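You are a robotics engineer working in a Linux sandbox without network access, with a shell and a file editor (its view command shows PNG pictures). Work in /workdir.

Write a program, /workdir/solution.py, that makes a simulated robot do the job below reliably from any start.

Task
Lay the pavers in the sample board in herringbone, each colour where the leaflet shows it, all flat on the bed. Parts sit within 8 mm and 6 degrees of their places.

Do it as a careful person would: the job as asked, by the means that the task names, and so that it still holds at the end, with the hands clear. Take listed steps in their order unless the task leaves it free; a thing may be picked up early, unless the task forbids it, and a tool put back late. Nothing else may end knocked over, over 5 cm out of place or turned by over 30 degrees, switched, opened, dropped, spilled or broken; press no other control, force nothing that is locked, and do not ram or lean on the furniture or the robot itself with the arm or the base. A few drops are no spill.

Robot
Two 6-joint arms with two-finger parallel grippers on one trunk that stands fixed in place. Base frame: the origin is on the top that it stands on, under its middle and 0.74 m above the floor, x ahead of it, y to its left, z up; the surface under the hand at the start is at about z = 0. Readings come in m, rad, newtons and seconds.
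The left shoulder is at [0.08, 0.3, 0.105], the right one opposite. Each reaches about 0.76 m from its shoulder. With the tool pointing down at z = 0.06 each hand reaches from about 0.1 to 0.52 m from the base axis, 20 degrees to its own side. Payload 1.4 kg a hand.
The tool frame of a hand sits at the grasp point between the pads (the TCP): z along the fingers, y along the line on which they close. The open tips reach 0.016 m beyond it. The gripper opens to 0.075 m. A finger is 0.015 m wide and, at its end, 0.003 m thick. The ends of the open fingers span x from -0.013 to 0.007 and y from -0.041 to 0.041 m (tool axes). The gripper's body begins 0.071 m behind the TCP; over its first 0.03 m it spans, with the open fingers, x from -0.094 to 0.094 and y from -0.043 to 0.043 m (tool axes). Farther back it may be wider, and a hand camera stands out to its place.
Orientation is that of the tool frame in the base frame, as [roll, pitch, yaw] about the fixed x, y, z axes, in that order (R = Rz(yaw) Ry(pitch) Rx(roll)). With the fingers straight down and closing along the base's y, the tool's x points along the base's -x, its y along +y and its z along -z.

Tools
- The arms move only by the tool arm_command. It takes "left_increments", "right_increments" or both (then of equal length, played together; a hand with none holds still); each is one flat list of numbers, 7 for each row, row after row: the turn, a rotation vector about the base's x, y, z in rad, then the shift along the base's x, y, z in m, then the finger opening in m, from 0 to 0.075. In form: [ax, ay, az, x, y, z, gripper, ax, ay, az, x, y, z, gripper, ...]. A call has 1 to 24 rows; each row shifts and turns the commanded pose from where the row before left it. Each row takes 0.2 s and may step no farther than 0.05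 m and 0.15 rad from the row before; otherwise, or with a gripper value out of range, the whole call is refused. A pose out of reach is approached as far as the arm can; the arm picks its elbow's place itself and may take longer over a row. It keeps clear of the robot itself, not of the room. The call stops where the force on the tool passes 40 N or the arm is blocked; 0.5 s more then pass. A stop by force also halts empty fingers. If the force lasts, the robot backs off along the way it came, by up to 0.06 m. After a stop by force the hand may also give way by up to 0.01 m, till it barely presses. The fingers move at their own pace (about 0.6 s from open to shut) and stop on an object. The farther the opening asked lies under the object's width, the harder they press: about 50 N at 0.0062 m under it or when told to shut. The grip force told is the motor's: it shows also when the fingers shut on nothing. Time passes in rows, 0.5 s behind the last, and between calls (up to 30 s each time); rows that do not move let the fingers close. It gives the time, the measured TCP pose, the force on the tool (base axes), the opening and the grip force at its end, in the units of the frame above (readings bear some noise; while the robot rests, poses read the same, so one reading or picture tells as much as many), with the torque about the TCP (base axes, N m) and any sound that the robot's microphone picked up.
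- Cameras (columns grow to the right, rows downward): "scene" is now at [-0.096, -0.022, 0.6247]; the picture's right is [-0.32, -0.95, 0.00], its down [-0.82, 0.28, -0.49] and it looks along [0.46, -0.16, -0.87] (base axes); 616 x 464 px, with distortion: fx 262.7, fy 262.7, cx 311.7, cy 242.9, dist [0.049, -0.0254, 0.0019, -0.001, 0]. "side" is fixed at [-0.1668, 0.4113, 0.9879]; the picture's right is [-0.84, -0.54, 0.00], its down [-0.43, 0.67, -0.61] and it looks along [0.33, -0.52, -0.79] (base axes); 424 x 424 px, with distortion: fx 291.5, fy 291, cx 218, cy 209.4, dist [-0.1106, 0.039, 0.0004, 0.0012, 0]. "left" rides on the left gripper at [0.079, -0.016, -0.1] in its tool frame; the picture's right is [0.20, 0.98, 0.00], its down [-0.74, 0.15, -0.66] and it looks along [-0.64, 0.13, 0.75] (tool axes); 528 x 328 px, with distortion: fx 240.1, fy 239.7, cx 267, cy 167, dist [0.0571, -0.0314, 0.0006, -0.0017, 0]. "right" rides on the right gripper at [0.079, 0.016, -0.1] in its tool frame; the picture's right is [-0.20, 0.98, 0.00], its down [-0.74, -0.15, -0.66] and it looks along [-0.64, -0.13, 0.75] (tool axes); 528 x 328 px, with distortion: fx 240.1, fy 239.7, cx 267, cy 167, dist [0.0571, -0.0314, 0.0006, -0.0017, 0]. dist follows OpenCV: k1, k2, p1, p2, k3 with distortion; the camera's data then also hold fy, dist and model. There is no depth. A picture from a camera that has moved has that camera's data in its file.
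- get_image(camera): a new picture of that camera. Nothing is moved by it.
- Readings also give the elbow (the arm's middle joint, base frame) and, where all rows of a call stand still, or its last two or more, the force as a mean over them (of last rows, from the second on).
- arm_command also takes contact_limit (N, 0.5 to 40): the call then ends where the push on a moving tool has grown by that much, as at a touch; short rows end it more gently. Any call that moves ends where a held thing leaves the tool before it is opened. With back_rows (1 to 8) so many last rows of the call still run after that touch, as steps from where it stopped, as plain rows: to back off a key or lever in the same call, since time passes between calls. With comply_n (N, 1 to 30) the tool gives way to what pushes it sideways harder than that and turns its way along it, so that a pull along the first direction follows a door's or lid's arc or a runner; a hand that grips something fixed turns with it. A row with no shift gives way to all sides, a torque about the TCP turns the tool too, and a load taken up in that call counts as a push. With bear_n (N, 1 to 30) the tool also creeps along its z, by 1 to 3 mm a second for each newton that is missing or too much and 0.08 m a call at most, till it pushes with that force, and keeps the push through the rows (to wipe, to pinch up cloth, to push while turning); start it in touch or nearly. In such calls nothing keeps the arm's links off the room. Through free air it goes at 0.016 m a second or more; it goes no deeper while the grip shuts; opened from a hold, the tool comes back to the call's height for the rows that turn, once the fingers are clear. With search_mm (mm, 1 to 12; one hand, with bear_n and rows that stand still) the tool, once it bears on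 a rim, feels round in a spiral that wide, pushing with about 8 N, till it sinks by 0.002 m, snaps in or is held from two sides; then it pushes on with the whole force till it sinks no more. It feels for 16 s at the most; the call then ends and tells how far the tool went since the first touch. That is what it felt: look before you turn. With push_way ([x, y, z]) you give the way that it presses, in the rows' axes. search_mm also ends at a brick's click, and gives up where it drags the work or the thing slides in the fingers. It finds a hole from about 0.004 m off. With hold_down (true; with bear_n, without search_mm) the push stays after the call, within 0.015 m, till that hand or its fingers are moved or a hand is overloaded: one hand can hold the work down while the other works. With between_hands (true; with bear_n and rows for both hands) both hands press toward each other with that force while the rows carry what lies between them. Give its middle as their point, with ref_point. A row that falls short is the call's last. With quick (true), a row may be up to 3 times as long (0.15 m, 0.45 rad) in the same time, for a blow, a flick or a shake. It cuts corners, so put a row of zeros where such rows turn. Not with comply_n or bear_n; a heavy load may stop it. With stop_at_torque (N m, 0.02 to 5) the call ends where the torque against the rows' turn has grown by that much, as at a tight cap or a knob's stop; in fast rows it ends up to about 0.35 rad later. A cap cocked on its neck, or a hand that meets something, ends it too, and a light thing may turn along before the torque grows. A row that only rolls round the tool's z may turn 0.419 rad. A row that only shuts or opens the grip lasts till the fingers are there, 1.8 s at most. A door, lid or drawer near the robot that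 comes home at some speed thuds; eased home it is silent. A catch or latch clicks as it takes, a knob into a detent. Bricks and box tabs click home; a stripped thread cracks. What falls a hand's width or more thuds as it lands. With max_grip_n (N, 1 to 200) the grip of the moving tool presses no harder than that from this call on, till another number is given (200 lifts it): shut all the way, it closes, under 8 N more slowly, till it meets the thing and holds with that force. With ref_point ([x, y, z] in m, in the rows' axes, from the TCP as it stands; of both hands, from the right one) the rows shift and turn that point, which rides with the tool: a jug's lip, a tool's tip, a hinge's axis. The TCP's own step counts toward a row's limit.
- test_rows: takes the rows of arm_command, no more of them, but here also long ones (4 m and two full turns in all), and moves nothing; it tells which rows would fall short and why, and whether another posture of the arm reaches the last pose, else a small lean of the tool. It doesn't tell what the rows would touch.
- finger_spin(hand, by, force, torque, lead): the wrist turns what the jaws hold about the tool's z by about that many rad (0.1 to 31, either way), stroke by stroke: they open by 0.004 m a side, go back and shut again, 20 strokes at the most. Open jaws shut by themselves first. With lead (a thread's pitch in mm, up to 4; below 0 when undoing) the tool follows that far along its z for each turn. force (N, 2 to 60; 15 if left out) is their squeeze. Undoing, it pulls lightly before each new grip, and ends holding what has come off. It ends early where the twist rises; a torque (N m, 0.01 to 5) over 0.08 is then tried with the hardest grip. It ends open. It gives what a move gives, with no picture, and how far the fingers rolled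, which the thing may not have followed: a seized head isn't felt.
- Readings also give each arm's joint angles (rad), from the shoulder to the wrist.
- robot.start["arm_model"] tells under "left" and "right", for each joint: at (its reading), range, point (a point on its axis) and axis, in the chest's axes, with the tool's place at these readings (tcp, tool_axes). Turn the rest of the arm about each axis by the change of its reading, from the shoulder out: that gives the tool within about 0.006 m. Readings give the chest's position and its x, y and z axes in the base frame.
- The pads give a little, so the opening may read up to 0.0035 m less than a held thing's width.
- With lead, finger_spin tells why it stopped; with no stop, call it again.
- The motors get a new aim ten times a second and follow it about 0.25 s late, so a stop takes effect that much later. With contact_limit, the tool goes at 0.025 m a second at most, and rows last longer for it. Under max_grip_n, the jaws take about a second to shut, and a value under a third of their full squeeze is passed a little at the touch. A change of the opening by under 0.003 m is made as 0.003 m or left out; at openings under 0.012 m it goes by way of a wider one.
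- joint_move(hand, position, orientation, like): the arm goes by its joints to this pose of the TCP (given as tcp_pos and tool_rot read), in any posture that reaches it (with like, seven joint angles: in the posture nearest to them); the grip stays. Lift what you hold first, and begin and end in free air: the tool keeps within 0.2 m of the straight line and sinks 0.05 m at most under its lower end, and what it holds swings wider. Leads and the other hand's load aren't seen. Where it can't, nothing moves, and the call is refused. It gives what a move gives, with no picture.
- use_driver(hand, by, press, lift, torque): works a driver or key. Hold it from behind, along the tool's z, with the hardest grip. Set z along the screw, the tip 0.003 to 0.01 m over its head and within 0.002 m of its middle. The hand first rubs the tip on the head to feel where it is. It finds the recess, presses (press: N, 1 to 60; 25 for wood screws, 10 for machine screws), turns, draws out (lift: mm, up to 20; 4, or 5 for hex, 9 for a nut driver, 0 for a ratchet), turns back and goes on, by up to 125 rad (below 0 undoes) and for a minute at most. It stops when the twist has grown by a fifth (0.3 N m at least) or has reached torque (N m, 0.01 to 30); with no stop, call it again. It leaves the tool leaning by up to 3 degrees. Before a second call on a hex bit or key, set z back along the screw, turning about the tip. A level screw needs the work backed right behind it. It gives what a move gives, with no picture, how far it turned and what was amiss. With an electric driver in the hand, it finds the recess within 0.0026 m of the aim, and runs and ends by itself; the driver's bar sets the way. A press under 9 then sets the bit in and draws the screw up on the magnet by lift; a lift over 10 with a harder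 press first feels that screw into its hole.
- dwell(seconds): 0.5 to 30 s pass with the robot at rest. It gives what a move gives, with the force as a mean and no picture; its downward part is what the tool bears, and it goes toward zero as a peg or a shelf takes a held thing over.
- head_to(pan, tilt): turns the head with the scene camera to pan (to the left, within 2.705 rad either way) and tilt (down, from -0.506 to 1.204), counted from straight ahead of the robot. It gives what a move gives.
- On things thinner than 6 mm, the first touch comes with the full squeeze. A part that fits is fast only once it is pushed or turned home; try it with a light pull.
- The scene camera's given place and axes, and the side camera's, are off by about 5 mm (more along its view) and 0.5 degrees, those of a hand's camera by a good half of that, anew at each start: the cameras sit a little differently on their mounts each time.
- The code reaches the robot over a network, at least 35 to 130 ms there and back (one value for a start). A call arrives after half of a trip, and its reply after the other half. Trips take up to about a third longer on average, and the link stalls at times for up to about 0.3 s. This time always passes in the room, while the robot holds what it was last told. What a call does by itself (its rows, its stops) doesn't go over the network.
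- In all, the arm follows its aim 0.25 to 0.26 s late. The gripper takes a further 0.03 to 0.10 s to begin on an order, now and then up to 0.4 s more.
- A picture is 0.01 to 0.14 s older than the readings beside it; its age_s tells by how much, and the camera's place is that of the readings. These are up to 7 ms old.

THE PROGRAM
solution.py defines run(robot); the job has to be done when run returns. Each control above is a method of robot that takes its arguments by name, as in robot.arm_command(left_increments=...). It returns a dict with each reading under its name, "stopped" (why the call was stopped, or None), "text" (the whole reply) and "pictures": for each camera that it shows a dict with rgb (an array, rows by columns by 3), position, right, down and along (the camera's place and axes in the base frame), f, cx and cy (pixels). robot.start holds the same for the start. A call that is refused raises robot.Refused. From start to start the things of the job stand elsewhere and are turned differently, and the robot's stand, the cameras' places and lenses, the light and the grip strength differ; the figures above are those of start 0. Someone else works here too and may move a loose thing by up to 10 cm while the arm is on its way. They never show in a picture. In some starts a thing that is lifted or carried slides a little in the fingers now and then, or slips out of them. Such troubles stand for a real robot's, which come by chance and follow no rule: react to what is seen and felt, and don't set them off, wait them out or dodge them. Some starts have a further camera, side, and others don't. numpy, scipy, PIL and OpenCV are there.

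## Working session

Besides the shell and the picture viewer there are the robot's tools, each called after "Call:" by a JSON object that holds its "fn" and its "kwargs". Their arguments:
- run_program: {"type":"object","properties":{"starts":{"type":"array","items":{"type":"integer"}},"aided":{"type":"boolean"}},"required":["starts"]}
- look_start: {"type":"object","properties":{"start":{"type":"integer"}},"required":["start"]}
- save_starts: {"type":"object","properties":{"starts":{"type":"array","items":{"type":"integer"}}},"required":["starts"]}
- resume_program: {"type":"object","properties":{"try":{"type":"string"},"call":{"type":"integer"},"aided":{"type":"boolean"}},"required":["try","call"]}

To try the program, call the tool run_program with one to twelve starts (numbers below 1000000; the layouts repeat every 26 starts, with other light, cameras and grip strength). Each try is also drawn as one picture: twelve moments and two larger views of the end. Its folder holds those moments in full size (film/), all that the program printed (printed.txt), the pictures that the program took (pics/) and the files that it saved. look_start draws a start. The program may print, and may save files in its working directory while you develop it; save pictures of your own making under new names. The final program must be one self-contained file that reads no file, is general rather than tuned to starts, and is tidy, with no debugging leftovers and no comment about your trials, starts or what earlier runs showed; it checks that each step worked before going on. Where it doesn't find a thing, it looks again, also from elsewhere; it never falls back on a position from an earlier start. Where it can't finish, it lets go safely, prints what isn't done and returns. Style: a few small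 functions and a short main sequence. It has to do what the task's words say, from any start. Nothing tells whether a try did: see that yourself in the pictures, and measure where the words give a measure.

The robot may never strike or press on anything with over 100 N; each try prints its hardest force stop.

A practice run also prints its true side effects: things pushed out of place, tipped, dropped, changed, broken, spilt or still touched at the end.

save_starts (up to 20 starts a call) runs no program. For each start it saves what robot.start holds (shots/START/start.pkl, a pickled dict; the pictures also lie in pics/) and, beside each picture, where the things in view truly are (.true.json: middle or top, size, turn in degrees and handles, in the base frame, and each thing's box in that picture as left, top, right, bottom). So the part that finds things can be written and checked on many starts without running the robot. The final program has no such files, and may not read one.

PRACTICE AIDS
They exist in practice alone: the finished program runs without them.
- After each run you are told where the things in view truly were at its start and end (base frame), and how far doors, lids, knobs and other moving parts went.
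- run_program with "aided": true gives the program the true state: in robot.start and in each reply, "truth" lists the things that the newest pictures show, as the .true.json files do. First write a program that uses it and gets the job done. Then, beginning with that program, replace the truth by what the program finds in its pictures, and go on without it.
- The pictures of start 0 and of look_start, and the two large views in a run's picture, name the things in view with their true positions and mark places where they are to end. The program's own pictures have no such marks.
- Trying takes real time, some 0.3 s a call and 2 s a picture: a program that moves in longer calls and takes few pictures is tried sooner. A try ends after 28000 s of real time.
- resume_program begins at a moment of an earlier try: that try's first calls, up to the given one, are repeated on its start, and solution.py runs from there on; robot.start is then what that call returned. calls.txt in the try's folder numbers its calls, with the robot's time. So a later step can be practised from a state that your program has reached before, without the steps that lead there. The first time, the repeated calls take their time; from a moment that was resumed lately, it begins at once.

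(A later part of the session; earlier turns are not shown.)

```bash
cd /workdir && cat src/f_steps.py src/z_debug.py; cat dev/lib.py dev/mk.sh
```

```text
# ---------------------------------------------------------------- picking and laying

GOOD_FIT = 0.55
HOLD_DOUBT = np.diag([0.003, 0.0003, 0.003, 0.005, 0.05, 0.003])  # it can only slide along the pads
TILT_DOUBT = np.diag([0, 0, 0.004, 0.06, 0.06, 0])


def find_hold(world, arm, view):
    """The held paver stays where it was in the hand unless the picture clearly shows that it slid."""
    paver, scene = arm.held, world.scene() + [arm.held]
    paver.place = view.place @ arm.hold
    still = align(view, scene, {paver: planar(0, 0)}, (4,))[paver]
    if align(view, scene, {paver: HOLD_DOUBT}, (20, 4, 4))[paver] > still + 0.15:
        arm.hold = inv(view.place) @ paver.place
    view.paint(view.usable, apply(view.place @ arm.hold, CORNERS * paver.half), 0)


def look(world, arm, doubt):
    """Steer by a picture: find the held paver in the hand, and the hand among the things in doubt."""
    view, before = arm.picture(), {thing: thing.place for thing in doubt}
    if arm.held:
        find_hold(world, arm, view)
    doubt = {view: arm.doubt()[0], **doubt}
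    fits = align(view, world.scene(), doubt, (48, 12, 4, 4) if abs(doubt[view]).max() > 0.01 else (12, 4, 4))
    found = max(fits.values()) > GOOD_FIT
    if found:
        arm.learn(view.place, doubt[view])
    for thing, place in before.items():
        thing.place, thing.doubt = (thing.place, doubt[thing]) if found else (place, thing.doubt)
    if arm.held:
        arm.held.place = arm.place() @ arm.hold
    return fits if found else None


def look_at_board(world, arm):
    """Steer by the board and the laid pavers; those near the fingers may have been nudged."""
    doubt = {world.board: planar(0, 0)}
    for paver in world.laid:
        nudge = 0.0006 if gap([paver], arm.place()[:3, 3]) < 0.065 else 0.0002
        doubt[paver] = np.linalg.qr(np.hstack([paver.doubt, planar(nudge, 10 * nudge)]).T, mode="r").T
    return look(world, arm, doubt)


def clear_way(world, arm, tools):
    """Park the other arm, and check that this one can take these poses."""
    for other in world.arms:
        if other is not arm:
            other.park(outward=0.5)
    refused = [tool for tool in tools if not arm.can_reach(tool)]
    world.setbacks += refused
    return not refused


def reach_down(world, arm, paver, grasp, stages):
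    """Bring the tool to a pose in the paver's frame, steering by the paver. False if that fails."""
    if not arm.travel(paver.place @ grasp) or not look(world, arm, {paver: planar(0.01, 0.06)}):
        return False
    for rise, near in stages:
        for _ in range(4):
            if not arm.go(pose(z=rise) @ paver.place @ grasp, 0.008):
                world.setbacks.append(paver.place @ grasp)
                return False
            if not look(world, arm, {paver: planar(0.001, 0.02)}):
                return False
            error = untwist(inv(paver.place) @ pose(z=-rise) @ arm.place() @ pose(*TIP) @ inv(grasp @ pose(*TIP)))
            if (abs(error) < [0.003, 0.004, near, 0.04, 0.04, 0.06]).all():
                break
    return True


def push(world, arm, paver, hook, stroke, opening):
    """Set the fingertips down behind the paver and slide it along the table."""
    arm.grip = opening
    if reach_down(world, arm, paver, hook, [(0.025, 0.004)]):
        for share in [0, *np.linspace(0, 1, int(norm(stroke) / 0.025) + 2)]:
            if not arm.go(paver.place @ pose(*share * stroke) @ hook, 0.007):
                break
    arm.lift()
    arm.set_grip(OPEN)


def pick(world, arm, paver, grasp):
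    """Grip the paver by its top edge and lift it. False if it is not there or does not come."""
    arm.grip = OPEN
    if not reach_down(world, arm, paver, grasp, [(0.02, 0.005), (0, 0.0015)]):
        arm.lift()
        return False
    arm.set_grip(0)
    along, _, depth, _, pitch, _ = untwist(inv(grasp) @ inv(paver.place) @ arm.place())
    arm.hold = inv(grasp @ pose(along, 0, depth, pitch=pitch))
    arm.lift()
    if not arm.holding():
        arm.set_grip(OPEN)
        return False
    world.loose.remove(paver)
    view = arm.picture()
    paver.place = view.place @ arm.hold
    align(view, world.scene() + [paver], {paver: HOLD_DOUBT + spatial(0.001, 0.01)}, (20, 4, 4))
    arm.held, arm.hold = paver, inv(view.place) @ paver.place
    return True


def release(arm):
    """Let go of the paver and lift the hand clear."""
    arm.set_grip(WIDTH + 0.007)
    arm.held = None
    arm.lift()
    arm.set_grip(OPEN)


def set_down(world, arm, spot):
    """Put the held paver on the table. False if it was lost or is not seen to lie there."""
    paver, tool = arm.held, spot @ inv(arm.hold)
    arm.travel(tool)
    for rise in (0.02, 0.005):
        arm.go(pose(z=rise) @ tool, 0.006)
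    paver.place = spot
    world.loose.append(paver)
    release(arm)
    return bool(look(world, arm, {paver: planar(0.003, 0.04)}))


def empty_hand(world, arm):
    """Put a paver that is still in the hand on a free spot."""
    if arm.held:
        arm.lift()
        if arm.holding():
            spots = free_spots(world, arm.held, world.scene())
            spots = np.vstack([spots, spots @ pose(yaw=np.pi)])
            set_down(world, arm, spots[strain(world, arm, spots @ inv(arm.hold)).argmin()])
        arm.held = None
        arm.set_grip(OPEN)


def bottom(paver):
    return paver.corners()[:, 2].min()


def flat(place, height):
    return pose(*place[:2, 3], height + THICK / 2, yaw=np.arctan2(place[1, 0], place[0, 0]))


def miss(paver, goal):
    """How far the paver's lower corners are from those of the goal, seen from above."""
    corners = CORNERS[::2] * paver.half
    return abs(apply(paver.place, corners) - apply(goal, corners))[:, :2].max()


def lower_to(world, arm, aim, height, pace=0.002):
    """Move the held paver over the aim, with its bottom at this height. False if it is lost or not seen."""
    arm.go(flat(aim, height) @ inv(arm.hold), pace)
    return arm.holding() and bool(look_at_board(world, arm))


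def insert(world, arm, slot):
    """One try at lowering the held paver into its slot. True once it is in, None if it is lost.
    It is steered to its aim just above the laid pavers, above the rim, and as deep as the fingers allow."""
    paver = arm.held
    for stage, (gate, patience) in enumerate(((LAID_TOP + 0.004, 4), (RIM_TOP + 0.003, 3), (BED + 0.002, 2))):
        while patience:
            tips = apply(inv(arm.hold), both_fingers(TIP, WIDTH))[..., 2].min() + THICK / 2
            aim, was = way_in(world, paver, slot)[stage], bottom(paver)
            floor = max(gate, LAID_TOP + 0.0015 - tips) if stage else gate
            if was < floor + 0.002 and miss(paver, aim) < 0.0012:
                break
            height = max(floor, was - 0.006) if stage else max(floor, (was + floor) / 2 - 0.003)
            if not lower_to(world, arm, aim, min(height, was + 0.003 * (stage == 0))):
                return None
            patience -= bottom(paver) > was - 0.001
        if bottom(paver) > floor + 0.003:
            return False
    return True


def lies_flat(world, arm, paver):
    """Look whether the paver that was just let go has sunk to the bed."""
    paver.doubt = planar(0.0015, 0.02) + TILT_DOUBT
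    fits = look_at_board(world, arm)
    if not fits or fits[paver] < 0.4 or paver.corners()[:, 2].max() > LAID_TOP + 0.004:
        return False
    paver.place, paver.doubt = flat(paver.place, BED), planar(0.001, 0.01)
    return True


def lay(world, arm, slot):
    """Lay the held paver in the slot, given in the board's frame. False if that fails."""
    paver, tool = arm.held, world.board.place @ slot @ inv(arm.hold)
    if not (arm.travel(tool) and arm.holding() and look_at_board(world, arm)):
        return False
    for _ in range(3):
        done = insert(world, arm, slot)
        if done is None:
            return False
        if done:
            break
        arm.lift()
    else:
        world.setbacks.append(tool)
        return False
    paver.place = flat(paver.place, BED)
    world.laid.append(paver)
    release(arm)
    if not lies_flat(world, arm, paver):
        paver.place, paver.doubt = flat(paver.place, BED), planar(0.001, 0.01)
    return True


def advance(world, kind, slot):
    """One action toward filling the slot. False if the table has to be surveyed after it."""
    if not any(paver.kind == kind for paver in world.loose):
        return False
    plan = plan_carry(world, kind, world.board.place @ slot)
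    if plan is None:
        arm, paver, hook, stroke, opening = plan_push(world, kind)
        if not clear_way(world, arm, [paver.place @ hook]):
            return True
        push(world, arm, paver, hook, stroke, opening)
        return False
    arm, paver, grasp, goal, to_slot = plan
    if not clear_way(world, arm, [paver.place @ grasp, goal @ grasp]):
        return True
    done = pick(world, arm, paver, grasp) and (
        lay(world, arm, inv(world.board.place) @ goal) if to_slot else set_down(world, arm, goal))
    empty_hand(world, arm)
    return done


def fill(world, step):
    """Bring a paver of the step's colour into the step's slot."""
    count, surveys = len(world.laid), 0
    for _ in range(30):
        if not advance(world, step[0], slot_of(step)):
            surveys += 1
            if surveys > 6:
                break
            survey(world)
        if len(world.laid) > count:
            return
    raise GiveUp(f"no {step[0]} paver could be brought to its place")


def run(robot):
    world = World(robot)
    try:
        survey(world)
        for step in PATTERN:
            fill(world, step)
    except GiveUp as reason:
        print(f"Not done: {reason}; {len(world.laid)} of {len(PATTERN)} pavers are laid.")
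    for arm in world.arms:
        arm.park()


# ================= development harness (not part of the final program)
import pickle,time,os,sys,traceback
np.set_printoptions(precision=1,suppress=True,linewidth=200,formatter={'float':lambda v:'%5.1f'%v})
_L=[];_O=[];_S={'n':0,'clock':0,'truth':[],'pic':0};_ev=[]
def _log(*a):
    _O.append('%4d %6.1f '%(_S['n'],_S['clock'])+' '.join(str(x) for x in a))
def _say(*a): _log('!!',*a);_ev.append('%d:'%_S['n']+' '.join(str(x) for x in a))
class _R:
    def __init__(s,r): s.r=r;s.start=r.start;s.Refused=r.Refused;_L.append(('start',{},r.start))
    def __getattr__(s,n):
        def f(**k):
            o=getattr(s.r,n)(**k);_S['n']+=1;_S['clock']=o.get('clock',_S['clock'])
            if o.get('truth'): _S['truth']=o['truth']
            if n=='test_rows': _log('  test',[str(v)[:100] for a,v in o.items() if 'short' in a])
            _L.append((n,k,{a:b for a,b in o.items() if a!='text'}))
            if o.get('stopped'): _say('STOPPED',o['stopped'][:90])
            for a in o:
                if n!='test_rows' and ('reach' in a or 'short' in a) or 'sound' in a or 'heard' in a: _say(a[:10],str(o[a])[:120])
            return o
        return f
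def _ov(view,scene,things):
    im=view.rgb.astype(np.uint8)[...,::-1].copy();im[view.usable==0]=im[view.usable==0]//4*3+np.uint8([30,0,0])
    im=cv2.resize(im,None,fx=2,fy=2,interpolation=cv2.INTER_CUBIC)
    try:
        for p in visible_edges(view,scene,things)[2]: cv2.circle(im,tuple(np.round(((p+.5)*2-.5)*4).astype(int)),4,(0,255,0),-1,cv2.LINE_AA,2)
    except Exception: pass
    return im
def _u(T): e=untwist(T);return np.r_[e[:3]*1e3,np.degrees(e[3:])]
_align=align
def align(view,scene,doubt,*a,**k):
    import copy
    p0={m:m.place for m in doubt};d0=dict(doubt);idx={id(t):i for i,t in enumerate(scene)}
    r=_align(view,scene,doubt,*a,**k)
    if not np.allclose(view.mount,np.eye(4)):
        th=list(r);_log('  align','cam' if view in doubt else 'held',_u(inv(p0[view if view in doubt else th[0]])@(view if view in doubt else th[0]).place),' '.join('%.2f'%x for x in r.values()),'sd',norm(doubt[view if view in doubt else th[0]],axis=1)*[1e3,1e3,1e3,57,57,57])
        if a!=((4,),): cv2.imwrite('ov%04d%s.jpg'%(_S['n'],'c' if view in doubt else 'h'),_ov(view,scene,th),[1,80])
        _A.append(dict(n=_S['n'],mount=view.mount,place=p0.get(view,view.place),after=view.place,usable=np.packbits(view.usable),scene=[(t.kind,p0.get(t,t.place),d0.get(t),t.place) for t in scene],cam=d0.get(view),args=a))
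    return r
_A=[]
def _wrap(name,pre=None,post=None,owner=None):
    g=globals();f=getattr(owner,name,None) if owner else g.get(name)
    if f is None: return
    def w(*a,**k):
        if pre: pre(*a,**k)
        r=f(*a,**k)
        if post: post(r,*a,**k)
        return r
    setattr(owner,name,w) if owner else g.__setitem__(name,w)
def _desc(t): return '%s(%.3f,%.3f,%.3f,%.0f)'%(t.kind,*t.place[:3,3],np.degrees(np.arctan2(t.place[1,0],t.place[0,0])))
def _post_survey(r,w,*a,**k):
    _say('survey',len(w.loose),'+',len(w.laid));_log(*[_desc(t) for t in w.scene() if t not in w.laid]);cv2.imwrite('clear%04d.png'%_S['n'],np.uint8(w.clear*255)[::-1,::-1])
_wrap('survey',post=_post_survey)
_wrap('fill',pre=lambda w,s:_log('==== FILL',len(w.laid)+1,s))
def _pre_pick(w,arm,p,g,*a): _log('pick',arm.side,_desc(p),'lean %.2f'%np.arcsin(g[0,2]*-1),'q',np.degrees(arm.joints_for(p.place@g)))
_wrap('pick',pre=_pre_pick,post=lambda r,w,arm,*a:_log('picked hold',_u(inv(arm.hold)@pose(*TIP)@inv(DOWN)),'tips',np.median(arm.tip_shifts,0)*1e3 if arm.tip_shifts else None,'bias',np.degrees(arm.bias[:6]),arm.bias[6:9]*1e3) if r else _say('pick failed'))
_wrap('set_down',post=lambda r,*a:_say('relay',r))
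_wrap('push',pre=lambda w,arm,p,h,st,op:(_say('push'),_log('push',arm.side,_desc(p),'to',(p.place@pose(*st))[:2,3]*1e3,'tilt %.0f'%np.degrees(np.arccos(-h[2,2])),op,'q',np.degrees(arm.joints_for(p.place@h)))))
_wrap('clear_way',post=lambda r,*a:None if r else _say('refused'))
def _pre_flat(w,arm,p): _h['p']=p.place
def _post_flat(r,w,arm,p):
    _log('flat',r,'top %.1f'%((_h['top']-LAID_TOP)*1e3),'fit %.2f'%_h['fit'],_u(inv(_h['p'])@_h['pl']))
    if not r: _say('NOT FLAT %.1f %.2f'%((_h['top']-LAID_TOP)*1e3,_h['fit']))
_wrap('lies_flat',pre=_pre_flat,post=_post_flat)
_wrap('look_at_board',post=lambda r,w,arm:_h.update(top=w.laid[-1].corners()[:,2].max(),fit=r[w.laid[-1]] if r else -1,pl=w.laid[-1].place) if w.laid else None)
_wrap('go',owner=Arm,post=lambda r,arm,pl,*a:_log('  go',r,'tip',apply(arm.place(),TIP)*1e3,'err',(apply(arm.place(),TIP)-apply(pl,TIP))*1e3,'F',_L[-1][2].get(arm.side+'_contact_force')))
def _post_lower(r,w,arm,aim,bottom,*a,**k):
    if not r: return _say('lower: lost',arm.opening)
    B=w.board.place;M=inv(B)@arm.held.place;A=inv(B)@aim;e=_u(M@inv(A));e[:2]=(M-A)[:2,3]*1e3;e[2]=(M[2,3]-THICK/2)*1e3
    _log('lower %.0f'%(bottom*1e3),'err',e,'miss %.1f'%(miss(arm.held,aim)*1e3),'aim',A[:2,3]*1e3,'lag',np.round((arm.command-arm.joints)*1e3).astype(int).tolist())
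_h={}
_wrap('find_hold',pre=lambda w,arm,v:_h.update(h=arm.hold),post=lambda r,w,arm,v:None if arm.hold is _h['h'] else _say('slid',_u(inv(_h['h'])@arm.hold)))
_wrap('lower_to',post=_post_lower)
_wrap('insert',post=lambda r,*a:None if r else _say('insert',r))
def _nom(i): k,c,r=PATTERN[i][:3];return slot_of((k,c,r,0,0))
def _laid(w):
    out=[]
    for i,p in enumerate(w.laid):
        M=inv(w.board.place)@p.place;d=(M[:2,3]-_nom(i)[:2,3])*1e3;y=(np.degrees(np.arctan2(M[1,0],M[0,0]))+45)%90-45;out.append('%.1f,%.1f,%.1f'%(*d,y))
    return ' | '.join(out)
_wrap('lay',post=lambda r,w,*a:_log('laid',r,_laid(w)) or (None if r else _say('lay failed')))
_run=run
def run(robot):
    t0=time.process_time()
    try: _run(_R(robot))
    except Exception: _say('CRASH',traceback.format_exc()[-900:])
    finally:
        open('trace.txt','w').write('\n'.join(_O)+'\n')
        for n,k,o in _L[1:]:
            if 'pictures' in o: o['pictures']={c:dict(p) for c,p in o['pictures'].items()}
        pickle.dump(_L,open('log.pkl','wb'));pickle.dump(_A,open('align.pkl','wb'))
        print('cpu %.0f;'%(time.process_time()-t0),'; '.join(e[:70] for e in _ev)[:900])
import sys,pickle,glob,time;sys.path.insert(0,'/workdir/dev')
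for _f in sorted(glob.glob('/workdir/src/[a-y]_*.py')): exec(compile(open(_f).read(),_f,'exec'))
from mont import mont
from truth import truth,start
np.set_printoptions(precision=1,suppress=True,linewidth=200,formatter={'float':lambda v:'%5.1f'%v})
def overlay(view,scene,things=None,scale=2,mask=False):
    im=view.rgb.astype(np.uint8)[...,::-1].copy()
    if mask: im[view.usable==0]=im[view.usable==0]//2+np.uint8([60,0,0])
    im=cv2.resize(im,None,fx=scale,fy=scale,interpolation=cv2.INTER_CUBIC)
    if scene:
      for p in visible_edges(view,scene,things or scene)[2]: cv2.circle(im,tuple(np.round(((p+.5)*scale-.5)*4).astype(int)),4,(0,255,0),-1,cv2.LINE_AA,2)
    return im
def true_board(T):
    t=[t for t in T if t['name']=='sample board'][0];return pose(*t['centre'][:2],yaw=np.radians(t['yaw']))@pose(y=-.0165)
#!/bin/bash
cd /workdir; cat src/[a-y]_*.py > solution.py; [ "$1" = clean ] || cat src/z_debug.py >> solution.py; python -m py_compile solution.py && wc -l solution.py
```

View /workdir/start0/pics/000_scene.png

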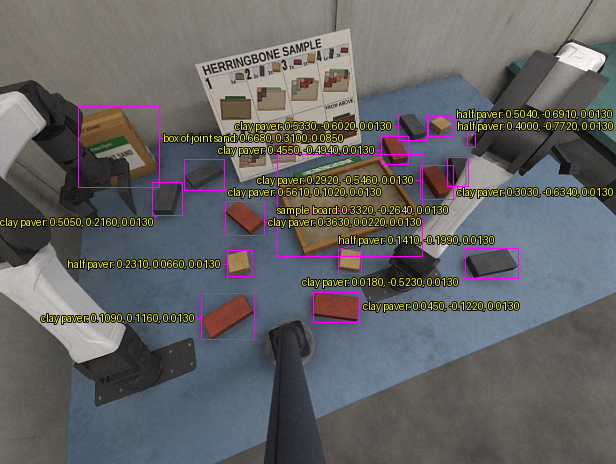

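```bash
cd /workdir && ls runs/013_start13 | head -20; ls runs/013_start13 | wc -l; ls dev; cat dev/truth.py; cat dev/mont.py; cat dev/w2.py; cat dev/w4.py | head -40; cat dev/u1.py
```

```text
align.pkl
calls.txt
clear0024.png
clear0190.png
clear0492.png
clear0549.png
clear0598.png
clear0620.png
clear0642.png
clear0664.png
film
film.png
log.pkl
ov0031c.jpg
ov0033c.jpg
ov0036c.jpg
ov0038c.jpg
ov0040c.jpg
ov0042c.jpg
ov0046h.jpg
244
ed.py
exp1.py
exp2.py
exp3.py
exp4.py
exp5.py
exp_common.py
kin.py
lib.py
mk.sh
mont.py
mot.py
score.py
t1.py
t10.py
t11.py
t12.py
t13.py
t2.py
t3.py
t4.py
t5.py
t6.py
t7.py
t8.py
t9.py
truth.py
u1.py
u2.py
u3.py
v1.py
v10.py
v11.py
v12.py
v13.py
v14.py
v2.py
v3.py
v4.py
v5.py
v6.py
v7.py
v8.py
v9.py
vis.py
w1.py
w2.py
w3.py
w4.py
w5.py
w6.py
w7.py
import json,glob,numpy as np,pickle
def truth(s):
    out=[]
    for f in sorted(glob.glob(f'/workdir/shots/{s}/pics/*.true.json')):
        for t in json.load(open(f))['things']:
            if not any(t['name']==o['name'] and np.allclose(t['centre'],o['centre'],atol=2e-3) for o in out): out.append(t)
    return out
def start(s): return pickle.load(open(f'/workdir/shots/{s}/start.pkl','rb'))
if __name__=='__main__':
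  for s in range(40):
    T=truth(s); d=start(s)
    from collections import Counter
    b=[t for t in T if t['name']=='sample board'][0]
    x=[t for t in T if t['name'].startswith('box')]
    p=d['pictures']['scene']
    print(s,dict(Counter(t['name'][:4] for t in T)),b['centre'],b['size'],b['yaw'],[ (t['centre'][:2]) for t in x],{tuple(t['size']) for t in T if 'paver' in t['name']},list(d['pictures'])[3:],p['position'],p['f'],p['rgb'].shape[:2],d['pictures']['left']['f'],d['pictures']['left']['rgb'].shape[:2])
def true_bodies(s):
    import vis
    T=truth(s);out=[];k=0
    for t in T:
        if t['name']=='sample board': out.append(vis.Body(vis.flat(*t['centre'][:2],0,np.radians(t['yaw']))@vis.flat(0,-.0165,0),vis.board_parts()))
    d=start(s)
    for t in T:
        if 'paver' in t['name']:
            col='buff'
            if 'clay' in t['name']:
                col='dark'
                for ss in (s%26,s%26+26):
                  if ss<40:
                    for p in start(ss)['pictures'].values():
                        v=vis.View(p);M=vis.flat(*t['centre'],np.radians(t['yaw']))
                        uv=v.project(vis.apply(M,[[a,0,.01] for a in(-.03,0,.03)]))
                        if p['rgb'].shape[0]>400 and (vis.feat(vis.sample(v.rgb,uv[None])[0])[:,1]>.6).any(): col='red'
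            out.append(vis.Body(vis.flat(*t['centre'][:2],.0125,np.radians(t['yaw'])),[(np.zeros(3),np.array(t['size'])/2,col)]))
    return out
import cv2,sys,numpy as np
def mont(files,out,cols=3,scale=1.0,labels=None):
    ims=[]
    for i,f in enumerate(files):
        im=cv2.imread(f) if isinstance(f,str) else f.copy()
        im=cv2.resize(im,None,fx=scale,fy=scale,interpolation=cv2.INTER_CUBIC if scale>1 else cv2.INTER_AREA)
        lab=labels[i] if labels else (f[-30:] if isinstance(f,str) else str(i))
        cv2.putText(im,str(lab),(4,16),0,0.5,(0,255,255),1)
        ims.append(im)
    H=max(i.shape[0] for i in ims);W=max(i.shape[1] for i in ims)
    rows=(len(ims)+cols-1)//cols
    M=np.zeros((rows*H,cols*W,3),np.uint8)
    for i,im in enumerate(ims):
        M[(i//cols)*H:(i//cols)*H+im.shape[0],(i%cols)*W:(i%cols)*W+im.shape[1]]=im
    cv2.imwrite(out,M)
if __name__=='__main__':
    mont(sys.argv[4:],sys.argv[1],int(sys.argv[2]),float(sys.argv[3]))
exec(open('dev/lib.py').read())
if len(sys.argv)>1: exec(open(sys.argv[1]).read())
run_='runs/011_start19'
L=pickle.load(open(run_+'/log.pkl','rb'));A=pickle.load(open(run_+'/align.pkl','rb'))
TB=pose(.386,-.017,yaw=np.radians(-89))@pose(y=-.0165)
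tr=[(.444,.114,91),(.366,.113,-179),(.421,.064,-179),(.447,.012,1),(.449,-.064,91),(.396,-.014,89),(.422,-.145,-178),(.34,.035,91),(.289,.085,-89)]
tr=np.array([apply(inv(TB),[x,y,0])[:2] for x,y,a in tr])
laid=[];E=[];ims=[];t0=time.time()
for a in A:
    sc=a['scene']
    if a['cam'] is None or sc[0][2] is None: continue
    o=L[a['n']][2];v=View(list(o['pictures'].values())[0]);v.mount=a['mount'];v.place=a['place'];v.usable=np.unpackbits(a['usable'])[:v.usable.size].reshape(v.usable.shape)
    board=new_board(sc[0][1]);ld=[s for s in sc[1:] if s[2] is not None];loose=[new_paver(s[0],s[1]) for s in sc[1:] if s[2] is None]
    new=len(ld)>len(laid)
    if new: laid.append(new_paver(ld[-1][0],ld[-1][1]));laid[-1].doubt=planar(.0015,.015)
    if globals().get('KAL'):
        for p in laid: 
            q=KAL[1] if new and gap([laid[-1]],p.corners()).min()<.01 else KAL[0]
            p.doubt=np.linalg.cholesky(p.doubt@p.doubt.T+planar(q,10*q)**2+1e-18*np.eye(6))
        d={v:a['cam'],board:planar(0,0),**{p:p.doubt for p in laid}}
    else: d={v:a['cam'],board:planar(0,0),**{p:s[2] for p,s in zip(laid,ld)}}
    f=align(v,[board]+laid+loose,d,*a['args'])
    for p in laid: p.doubt=d[p]
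    e=np.array([(inv(board.place)@p.place)[:2,3] for p in laid]).reshape(-1,2)-tr[:len(laid)]
    if len(laid): E.append(np.sqrt((e**2).sum(1).mean())*1e3)
    if new: print(a['n'],' '.join('%4.1f,%4.1f|'%tuple(x*1e3) for x in e),' '.join('%.2f'%x for x in f.values()))
    if a['n'] in(194,237,314,323,398,444): ims.append(overlay(v,[board]+laid,mask=True))
print('mean %.2f max %.2f'%(np.mean(E),np.max(E)),time.time()-t0);mont(ims,'/tmp/a.png',2,.9)
exec(open('dev/lib.py').read())
class R: pass
def fake(s):
    r=R();r.start=start(s);w=World(r);T=truth(s);w.board=new_board(true_board(T))
    w.loose=[new_paver('buff' if 'half' in t['name'] else 'red',pose(*t['centre'][:2],THICK/2,yaw=np.radians(t['yaw']))) for t in T if 'paver' in t['name']]
    w.blocked=np.zeros(GRID.shape[:2],np.float32);w.tall=[t for t in T if 'paver' not in t['name'] and 'board' not in t['name']]
    return w
if __name__=='__main__':
  for s in range(26):
    w=fake(s)
    for p in w.loose:
        c=grasp_costs(w,p.kind,p.place,[t for t in w.scene() if t is not p])
        if c.min()>1:
            d=min((p.place[:2,3]-a.foot[:2,3] for a in w.arms),key=norm);rel=(np.degrees(np.arctan2(p.place[1,0],p.place[0,0])-np.arctan2(d[1],d[0]))+90)%180-90
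            c0=grasp_costs(w,p.kind,p.place).min()
            print(s,p.kind,'%.3f %.3f'%tuple(p.place[:2,3]),'r %.3f rel %3.0f cost %.1f %.1f'%(norm(d),rel,c.min(),c0),'pole %.3f'%norm(p.place[:2,3]),'gap %.3f'%gap([t for t in w.scene() if t is not p],p.corners()).min())
  print([(t['name'],t['centre'],t['size'],t['yaw']) for t in w.tall])
exec(open('dev/lib.py').read())
E=[]
for s in range(int(sys.argv[1]),int(sys.argv[2])):
    d=start(s);v=View(d['pictures']['scene']);m=colour_masks(v);b,q=find_board(v,m);ps=[p for p,q in find_pavers(v,m) if q>.68];T=truth(s)
    tp=np.array([t['centre'][:2] for t in T if 'paver' in t['name']]);D=lambda:np.array([norm(tp-p.place[:2,3],axis=1).min() for p in ps])*1e3
    d0=D();th=ps+([b] if b else []);c0=v.place
    align(v,th,{v:spatial(.005,.01),**{t:planar(.05,.1) for t in th}},(4,4,4));d1=D()
    print(s,'%.2f'%q,b and (untwist(inv(true_board(T))@b.place)[[0,1,5]]*1e3),len(ps),'%.0f %.0f -> %.0f %.0f'%(d0.mean(),d0.max(),d1.mean(),d1.max()));E.append([d0.mean(),d0.max(),d1.mean(),d1.max()])
print(np.mean(E,0),np.max(E,0))
```

```bash
cd /workdir && for s in 19 13 5 0 24 7; do echo "== $s"; grep -n -E "!!|picked" runs/013_start$s/trace.txt | cut -c1-110 | grep -v -E "survey|refused" | awk '{$1="";print}' | cut -c1-90; done
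```

```text
== 19
 39 61.8 picked hold [ -0.3 -0.7 3.0 -0.0 -10.6 -0.1] tips [ -1.0 0.4 2.4] bias [ 0.4 0.3
 43 70.4 !! slid [ 0.5 -0.0 -0.8 0.0 -2.1 0.0]
 89 120.6 !! STOPPED stopped in row 7 (right hand): the held thing left the tool; the comm
 91 122.9 !! pick failed
 130 181.0 picked hold [ -0.3 0.6 3.0 -0.2 0.5 -0.3] tips [ 0.0 -0.6 0.9] bias [ -0.4 -0.1
 141 197.7 !! relay True
 164 227.4 picked hold [ -1.0 -0.7 1.0 0.4 -9.2 -0.1] tips [ -1.1 0.5 3.0] bias [ -0.3 -1.
 205 276.1 picked hold [ -0.3 0.6 3.8 -0.0 0.3 -0.1] tips [ 0.0 -0.6 0.8] bias [ -0.4 -0.3
 216 294.1 !! relay True
 233 320.3 picked hold [ -0.1 -0.7 2.6 0.3 -8.7 -0.3] tips [ -1.1 0.5 3.0] bias [ -0.3 -0.
 282 372.0 picked hold [ -0.3 -0.8 4.9 0.2 -17.8 -0.1] tips [ -1.1 0.5 3.0] bias [ -0.3 -0
 334 432.6 picked hold [ -0.9 0.7 3.7 -0.2 -17.8 0.2] tips [ 0.0 -0.6 0.8] bias [ -0.3 -0.
 338 439.3 !! slid [ 1.6 -0.2 -6.4 -0.1 -1.3 0.1]
 352 453.1 !! insert False
 399 504.5 picked hold [ -0.2 -0.8 3.5 -0.2 -17.1 0.1] tips [ -1.1 0.5 3.0] bias [ 0.0 -0.
 419 528.1 !! insert False
 437 547.5 !! NOT FLAT 4.4 0.88
 454 572.2 picked hold [ 0.7 0.7 4.1 0.3 -8.7 -0.2] tips [ 0.0 -0.6 0.8] bias [ -0.3 -0.6
 497 626.2 picked hold [ 0.7 -0.7 3.9 -0.2 -9.5 -0.0] tips [ -1.1 0.5 3.0] bias [ -0.1 -0.
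 527 663.1 !! push
 584 756.3 picked hold [ -0.2 -0.5 4.0 -0.5 -0.9 -0.4] tips [ -1.1 0.5 3.0] bias [ -0.0 -0
 603 778.3 !! NOT FLAT 6.0 0.80
 604 778.3 !! push
 668 871.0 picked hold [ -0.7 -0.6 1.1 -0.8 -17.1 0.2] tips [ -1.1 0.5 3.0] bias [ 0.0 -0.
 678 888.5 !! relay True
 695 914.2 picked hold [ -0.6 0.6 4.6 -0.5 -9.1 -0.1] tips [ 0.0 -0.6 0.8] bias [ -0.1 -0.
 720 945.8 !! push
 781 1037.4 picked hold [ -0.4 -0.8 2.0 -1.0 -18.3 0.1] tips [ -1.1 0.5 3.0] bias [ 0.2 -0
 818 1080.4 picked hold [ -1.0 -0.8 2.3 -0.1 -8.6 -0.2] tips [ -1.1 0.5 3.0] bias [ 0.1 -0
 863 1136.4 picked hold [ -1.1 0.9 1.4 0.3 -18.5 0.2] tips [ 0.0 -0.6 0.8] bias [ -0.2 -0.
 905 1188.8 picked hold [ -0.5 -0.5 3.4 -0.2 16.5 -0.2] tips [ -1.1 0.5 3.0] bias [ 0.4 -0
 916 1205.9 !! relay True
 933 1230.3 picked hold [ -0.3 0.6 2.7 -0.2 -0.0 0.2] tips [ 0.0 -0.6 0.8] bias [ -0.2 -0.
 952 1252.4 !! NOT FLAT 7.8 0.87
== 13
 46 67.9 picked hold [ -0.3 -0.5 1.0 -0.1 3.6 0.1] tips [ -1.0 -3.1 -1.5] bias [ 0.9 0.7
 87 113.5 picked hold [ -0.6 -0.4 3.2 0.1 0.2 -0.1] tips [ -1.0 -3.2 -1.5] bias [ -0.2 -0.
 91 119.6 !! slid [ 0.2 -0.2 -7.0 0.0 -1.8 0.1]
 123 153.0 picked hold [ -0.1 -0.4 2.8 -0.2 -0.0 -0.2] tips [ -1.0 -3.2 -1.5] bias [ -0.3 
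 164 198.2 !! STOPPED stopped in row 6 (left hand): the held thing left the tool; the comm
 166 201.0 !! pick failed
 206 263.4 picked hold [ 0.6 -0.5 3.5 -0.3 0.3 0.0] tips [ -1.0 -3.2 -1.5] bias [ -0.6 0.6
 254 314.8 picked hold [ 0.1 -0.4 3.2 0.2 -0.0 -0.3] tips [ -1.0 -3.2 -1.5] bias [ -0.5 0.
 300 362.0 picked hold [ 2.7 -0.6 1.4 -0.7 -17.7 -0.2] tips [ -1.0 -3.2 -1.5] bias [ -0.6 
 342 413.1 picked hold [ -0.6 0.4 4.3 0.1 0.2 -0.2] tips [ 4.5 1.5 -1.0] bias [ 0.3 -0.1
 353 429.2 !! relay True
 370 455.5 picked hold [ 0.3 -0.5 4.7 -0.1 1.0 -0.0] tips [ -1.0 -3.2 -1.5] bias [ -0.6 0.
 416 507.2 picked hold [ -1.6 -0.7 1.7 -0.6 -17.9 -0.0] tips [ -1.0 -3.2 -1.5] bias [ -0.6
 420 514.3 !! slid [ 2.4 -0.1 -6.4 -0.0 -0.9 -0.0]
 444 538.5 !! push
 515 640.7 picked hold [ 0.3 -0.4 3.0 -0.0 8.8 -0.2] tips [ -1.0 -3.2 -1.5] bias [ -0.9 0.
 520 653.0 !! slid [ 0.3 -0.1 -5.1 -0.1 0.9 0.0]
 523 658.3 !! STOPPED stopped in row 6 (left hand): the held thing left the tool; the comm
 523 658.3 !! lower: lost 0.017
 523 658.3 !! insert None
 523 658.3 !! lay failed
 551 703.6 !! push
== 5
 46 64.1 picked hold [ -1.8 0.8 2.5 -0.1 16.0 0.1] tips [ -2.3 -1.7 2.5] bias [ 0.2 -0.1 -
 89 111.4 picked hold [ -2.2 0.7 4.1 0.6 17.4 -0.3] tips [ -2.3 -1.7 2.5] bias [ 0.4 -0.6 
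 96 122.9 !! slid [ -0.5 -0.0 1.8 -0.1 1.6 0.1]
 106 132.5 !! slid [ 0.7 -0.1 -2.4 -0.0 -1.7 -0.0]
 136 164.3 picked hold [ -0.9 0.7 3.9 -0.1 1.0 -0.0] tips [ -2.3 -1.7 2.5] bias [ 0.7 -0.5
 181 215.8 picked hold [ -0.2 0.9 3.8 0.4 -0.5 -0.1] tips [ -2.3 -1.7 2.5] bias [ 0.6 -0.2
 218 257.6 picked hold [ -0.7 0.8 2.8 0.5 -1.2 -0.0] tips [ -2.3 -1.7 2.5] bias [ 0.7 -0.5
 237 279.3 !! NOT FLAT 9.0 0.75
 252 296.5 picked hold [ -0.3 0.8 1.7 0.9 -8.3 0.1] tips [ -2.3 -1.7 2.5] bias [ 0.7 -0.3
 272 321.0 !! NOT FLAT 8.7 0.77
 290 340.0 picked hold [ 0.3 0.8 4.8 0.0 -18.7 0.5] tips [ -2.3 -1.7 2.5] bias [ 0.8 -0.2
 307 360.8 !! slid [ 0.9 -0.0 -1.1 -0.1 -1.0 0.0]
 340 399.8 picked hold [ 2.4 -0.6 3.3 -0.1 -1.1 -0.3] tips [ -2.3 0.9 -2.5] bias [ 0.8 0.0
 351 419.0 !! relay True
 368 445.1 picked hold [ 1.4 0.8 4.7 0.2 -0.2 0.3] tips [ -2.3 -1.7 2.5] bias [ 0.6 -0.3
 388 470.1 !! NOT FLAT 5.1 0.76
 403 487.3 picked hold [ 0.3 0.8 3.7 0.5 -17.7 0.2] tips [ -2.3 -1.7 2.5] bias [ 0.7 -0.3
 420 507.8 !! slid [ -1.6 0.1 0.4 -0.1 -0.2 0.0]
 429 517.9 !! NOT FLAT 4.9 0.81
 449 539.8 picked hold [ -0.7 0.7 0.7 -0.1 33.2 -0.3] tips [ -2.3 -1.7 2.5] bias [ 0.6 0.1
 485 593.8 picked hold [ 0.4 -0.8 5.1 -0.4 -8.2 0.1] tips [ -2.3 0.9 -2.5] bias [ 0.6 -0.0
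 496 612.3 !! relay True
 513 639.4 picked hold [ -1.7 0.8 5.6 -0.8 -0.4 -0.1] tips [ -2.3 -1.7 2.5] bias [ 0.4 -0.
 539 675.4 !! push
 600 768.5 picked hold [ 1.6 -0.9 5.5 -0.8 -15.5 0.3] tips [ -2.3 0.9 -2.5] bias [ 0.4 -0.
 611 787.4 !! relay True
 628 814.5 picked hold [ -1.5 0.7 4.7 0.0 0.2 0.1] tips [ -2.3 -1.7 2.5] bias [ 0.4 -0.2
 650 841.1 !! push
 697 918.7 !! push
 759 1017.0 picked hold [ 1.0 0.9 5.2 -0.6 -6.1 0.7] tips [ -2.3 -1.7 2.5] bias [ 0.7 0.1
 790 1053.0 !! insert False
 813 1077.9 !! push
 829 1109.3 !! STOPPED stopped in row 7 (right hand): the arm was blocked (hand on somethi
 829 1109.3 !! CRASH r=f(*a,**k)
== 0
 46 66.6 picked hold [ 0.3 0.5 1.9 0.2 -8.3 0.2] tips [ 1.7 1.7 2.5] bias [ 1.3 -0.2 -
 88 112.7 picked hold [ -0.9 0.4 4.4 0.6 -0.2 0.0] tips [ 1.6 1.7 2.4] bias [ 1.0 -0.9 -
 122 153.3 !! pick failed
 165 216.6 picked hold [ -1.6 -0.9 4.6 -0.1 -6.8 -0.3] tips [ -2.6 3.5 1.7] bias [ -0.3 -0
 175 233.5 !! relay True
 192 258.9 picked hold [ -1.7 0.4 3.0 -0.2 -8.8 0.4] tips [ 1.7 1.7 2.4] bias [ 1.3 -1.1
 237 300.8 picked hold [ -0.5 0.5 3.1 0.3 16.7 -0.4] tips [ 1.7 1.7 2.4] bias [ 1.2 -1.1
 280 345.9 picked hold [ 0.2 0.3 4.3 0.3 -0.1 0.3] tips [ 1.7 1.7 2.4] bias [ 1.2 -0.5
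 303 370.6 !! NOT FLAT 9.3 0.86
 318 389.3 picked hold [ -1.0 0.4 3.7 0.0 -8.1 0.2] tips [ 1.7 1.7 2.4] bias [ 1.3 -0.4
 322 398.6 !! slid [ 0.4 -0.0 -5.1 -0.1 -0.7 0.0]
 361 440.1 picked hold [ -0.5 0.5 2.3 0.4 -17.1 -0.1] tips [ 1.7 1.7 2.4] bias [ 1.1 0.1
 401 483.5 picked hold [ -0.3 0.4 2.1 -0.8 -16.2 0.4] tips [ 1.7 1.7 2.4] bias [ 1.2 -0.4
 441 529.2 picked hold [ -1.2 0.5 1.5 0.4 -17.4 0.3] tips [ 1.7 1.7 2.4] bias [ 1.1 -0.4
 466 562.7 !! push
 530 659.6 picked hold [ -0.1 -0.7 1.5 1.2 -14.2 -0.3] tips [ -2.6 3.4 1.4] bias [ -0.1 -0
 541 675.6 !! relay True
 557 699.0 picked hold [ 0.4 0.3 4.0 0.1 -0.0 0.1] tips [ 1.7 1.7 2.4] bias [ 1.2 -0.6
 578 723.8 !! push
 636 817.8 picked hold [ 0.6 0.4 3.3 0.2 -17.6 0.1] tips [ 1.7 1.7 2.4] bias [ 1.0 -0.4
 647 834.2 !! relay True
 662 848.9 picked hold [ 0.0 0.3 3.8 0.2 0.4 0.2] tips [ 1.7 1.7 2.4] bias [ 0.8 -0.2
 666 855.5 !! slid [ 0.0 0.0 -6.5 -0.0 -1.5 0.0]
 685 875.9 !! push
 748 972.2 picked hold [ -0.3 0.4 3.4 -0.1 -17.2 0.5] tips [ 1.7 1.7 2.4] bias [ 1.0 -0.0
 761 991.8 !! slid [ -2.3 0.1 1.3 -0.0 0.2 0.0]
 773 1002.1 !! push
 833 1096.0 picked hold [ -0.5 0.3 3.5 -0.2 -18.9 0.5] tips [ 1.7 1.7 2.4] bias [ 1.0 -0.2
 870 1137.4 !! right hand row 3 (row 3: the arm would meet the robot's body; short by 0.00
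 872 1140.8 !! pick failed
 911 1201.8 picked hold [ -1.2 0.3 2.2 -0.1 0.5 0.2] tips [ 1.7 1.7 2.4] bias [ 0.7 -0.5
== 24
 39 62.7 picked hold [ -0.8 0.6 3.9 -0.5 -0.3 0.3] tips [ 6.2 -0.2 -2.2] bias [ -0.7 1.0
 74 106.0 picked hold [ -0.4 0.5 2.5 0.4 0.9 0.1] tips [ 6.2 -0.2 -2.2] bias [ 0.1 -0.0
 112 153.1 picked hold [ -0.2 0.5 4.3 0.1 0.5 -0.1] tips [ 6.2 -0.2 -2.3] bias [ 0.2 0.2
 164 211.6 picked hold [ -0.0 0.5 2.9 -0.1 0.5 0.2] tips [ 6.2 -0.2 -2.3] bias [ 0.1 0.3
 201 259.1 picked hold [ -1.1 0.5 3.1 -0.4 -0.0 -0.1] tips [ 6.2 -0.2 -2.3] bias [ 0.0 0.3
 241 306.4 picked hold [ 0.2 0.6 1.5 0.0 -0.3 -0.0] tips [ 6.2 -0.2 -2.3] bias [ -0.0 0.5
 286 354.8 picked hold [ -0.2 0.4 4.4 -0.1 25.6 -0.1] tips [ 6.2 -0.2 -2.3] bias [ 0.1 0.5
 323 404.5 picked hold [ 0.3 0.6 3.4 0.0 -9.1 0.0] tips [ 6.2 -0.2 -2.3] bias [ -0.0 0.1
 365 451.7 picked hold [ 0.8 0.6 0.9 0.6 -8.1 0.2] tips [ 6.2 -0.2 -2.3] bias [ -0.1 0.2
 418 512.9 picked hold [ 0.4 0.4 1.8 -0.3 18.4 -0.1] tips [ 6.2 -0.2 -2.3] bias [ 0.2 0.4
 457 570.0 picked hold [ -0.0 -0.5 1.7 -0.9 -16.3 0.4] tips [ 3.3 1.6 -2.4] bias [ 0.6 0.2
 467 586.5 !! relay True
 484 613.4 picked hold [ 1.3 0.4 3.8 -0.4 -0.1 0.3] tips [ 6.2 -0.2 -2.3] bias [ 0.4 0.5
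 528 668.4 picked hold [ -0.8 0.9 2.9 -0.0 -17.1 0.5] tips [ 6.2 -0.2 -2.3] bias [ 0.3 0.4
 557 701.4 !! push
 619 803.9 picked hold [ 0.3 0.4 3.1 -0.7 15.2 0.3] tips [ 6.2 -0.2 -2.3] bias [ 0.4 0.1
 624 816.8 !! slid [ -1.3 -0.1 1.0 0.0 -6.2 0.0]
 644 842.1 !! NOT FLAT 9.1 0.74
 659 864.6 !! left hand row 11 (row 11: the arm would meet the other arm; short by 0.004 m
 660 865.4 !! left hand row 1 (row 1: the arm would meet the other arm; short by 0.008 m a
 661 866.3 !! left hand row 1 (row 1: the arm would meet the other arm; short by 0.006 m a
 662 867.1 !! left hand row 1 (row 1: the arm would meet the other arm; short by 0.006 m a
 662 867.1 !! pick failed
 703 934.3 !! left hand row 7 (row 7: the arm would meet the other arm; short by 0.008 m a
 704 935.2 !! left hand row 1 (row 1: the arm would meet the other arm; short by 0.018 m a
 705 935.2 picked hold [ -0.4 -0.7 2.2 -0.3 -9.1 0.0] tips [ 3.3 1.6 -2.3] bias [ 1.0 0.6
 716 956.7 !! relay True
 733 984.5 picked hold [ -1.3 0.4 2.7 -0.3 8.5 -0.1] tips [ 6.2 -0.2 -2.3] bias [ 0.4 0.1
== 7
 39 63.2 picked hold [ 0.9 0.7 3.9 0.1 -9.6 0.3] tips [ -3.4 1.5 3.4] bias [ 0.9 1.0
 74 102.0 picked hold [ 0.7 0.6 5.2 0.2 -9.1 0.2] tips [ -3.4 1.5 3.4] bias [ 1.6 0.5
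 78 109.4 !! slid [ 0.5 0.0 -2.2 -0.1 -2.0 0.1]
 124 164.4 picked hold [ -1.0 -0.7 3.0 0.2 -8.5 -0.1] tips [ -0.4 -0.4 2.9] bias [ -0.7 0.
 171 221.5 picked hold [ -0.2 -0.7 2.0 0.1 1.3 -0.0] tips [ -0.4 -0.4 2.9] bias [ -0.4 -0.
 176 231.8 !! slid [ 0.1 -0.0 -3.5 0.0 -3.2 -0.0]
 210 269.5 picked hold [ -0.7 -0.6 4.0 -0.4 -0.3 -0.2] tips [ -0.4 -0.4 3.0] bias [ -0.4 -
 250 317.1 picked hold [ -1.5 -0.6 4.4 -0.4 -0.1 -0.3] tips [ -0.4 -0.4 3.0] bias [ -0.4 -
 278 349.8 !! NOT FLAT 5.8 0.79
 300 374.1 picked hold [ 0.1 -0.5 5.1 0.2 1.6 -0.1] tips [ -0.4 -0.4 3.0] bias [ -0.6 -0.6
 342 425.8 picked hold [ 0.3 0.6 9.3 0.5 -16.4 -0.0] tips [ -3.4 1.5 3.4] bias [ 1.7 0.3
 353 443.3 !! relay True
 371 470.3 picked hold [ 0.7 -0.7 2.9 -0.2 -17.9 -0.0] tips [ -0.4 -0.4 3.0] bias [ -0.5 -
 375 476.6 !! slid [ 2.7 -0.0 -7.8 0.1 -3.7 -0.0]
 417 511.0 !! push
 477 610.6 picked hold [ 0.1 -0.8 2.8 -0.1 -17.0 -0.4] tips [ -0.4 -0.4 3.0] bias [ -0.8 -
 488 628.8 !! relay True
 503 648.9 picked hold [ 0.2 -0.6 3.1 -0.0 25.7 0.1] tips [ -0.4 -0.4 3.0] bias [ -0.9 -0.
 529 681.0 !! NOT FLAT 9.9 0.74
 544 700.0 picked hold [ -0.5 -0.7 3.8 -0.3 -17.4 -0.1] tips [ -0.4 -0.4 3.0] bias [ -0.5 
 554 714.3 !! slid [ -1.6 0.1 0.8 -0.0 0.4 -0.0]
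 590 756.8 picked hold [ -1.2 0.5 4.3 0.6 0.5 -0.0] tips [ -3.4 1.5 3.4] bias [ 1.3 -0.2
 601 773.6 !! relay True
 618 801.1 picked hold [ -0.8 -0.7 3.5 -0.1 -17.5 -0.1] tips [ -0.4 -0.4 3.0] bias [ -0.5 
 622 809.5 !! slid [ -0.5 0.0 2.5 -0.0 -2.7 -0.0]
 634 823.2 !! slid [ -3.3 0.2 -0.3 -0.0 4.3 -0.1]
 651 844.4 !! left hand row 7 (row 7: the arm would meet the robot's body; short by 0.005 
 653 847.5 !! pick failed
 694 908.5 picked hold [ -1.1 -0.5 2.8 -0.1 17.5 -0.5] tips [ -0.4 -0.4 3.0] bias [ -0.5 -
 703 920.7 !! slid [ -1.4 0.0 3.4 -0.0 4.2 0.0]
 735 964.7 picked hold [ -0.7 0.4 3.0 0.2 0.7 0.1] tips [ -3.4 1.5 3.4] bias [ 1.2 -0.2
 746 981.6 !! relay True
 763 1007.3 picked hold [ -0.2 -0.7 2.8 -0.0 -0.0 0.0] tips [ -0.4 -0.4 3.0] bias [ -0.7 0
 799 1047.8 !! NOT FLAT 6.4 0.76
 809 1055.4 !! push
```

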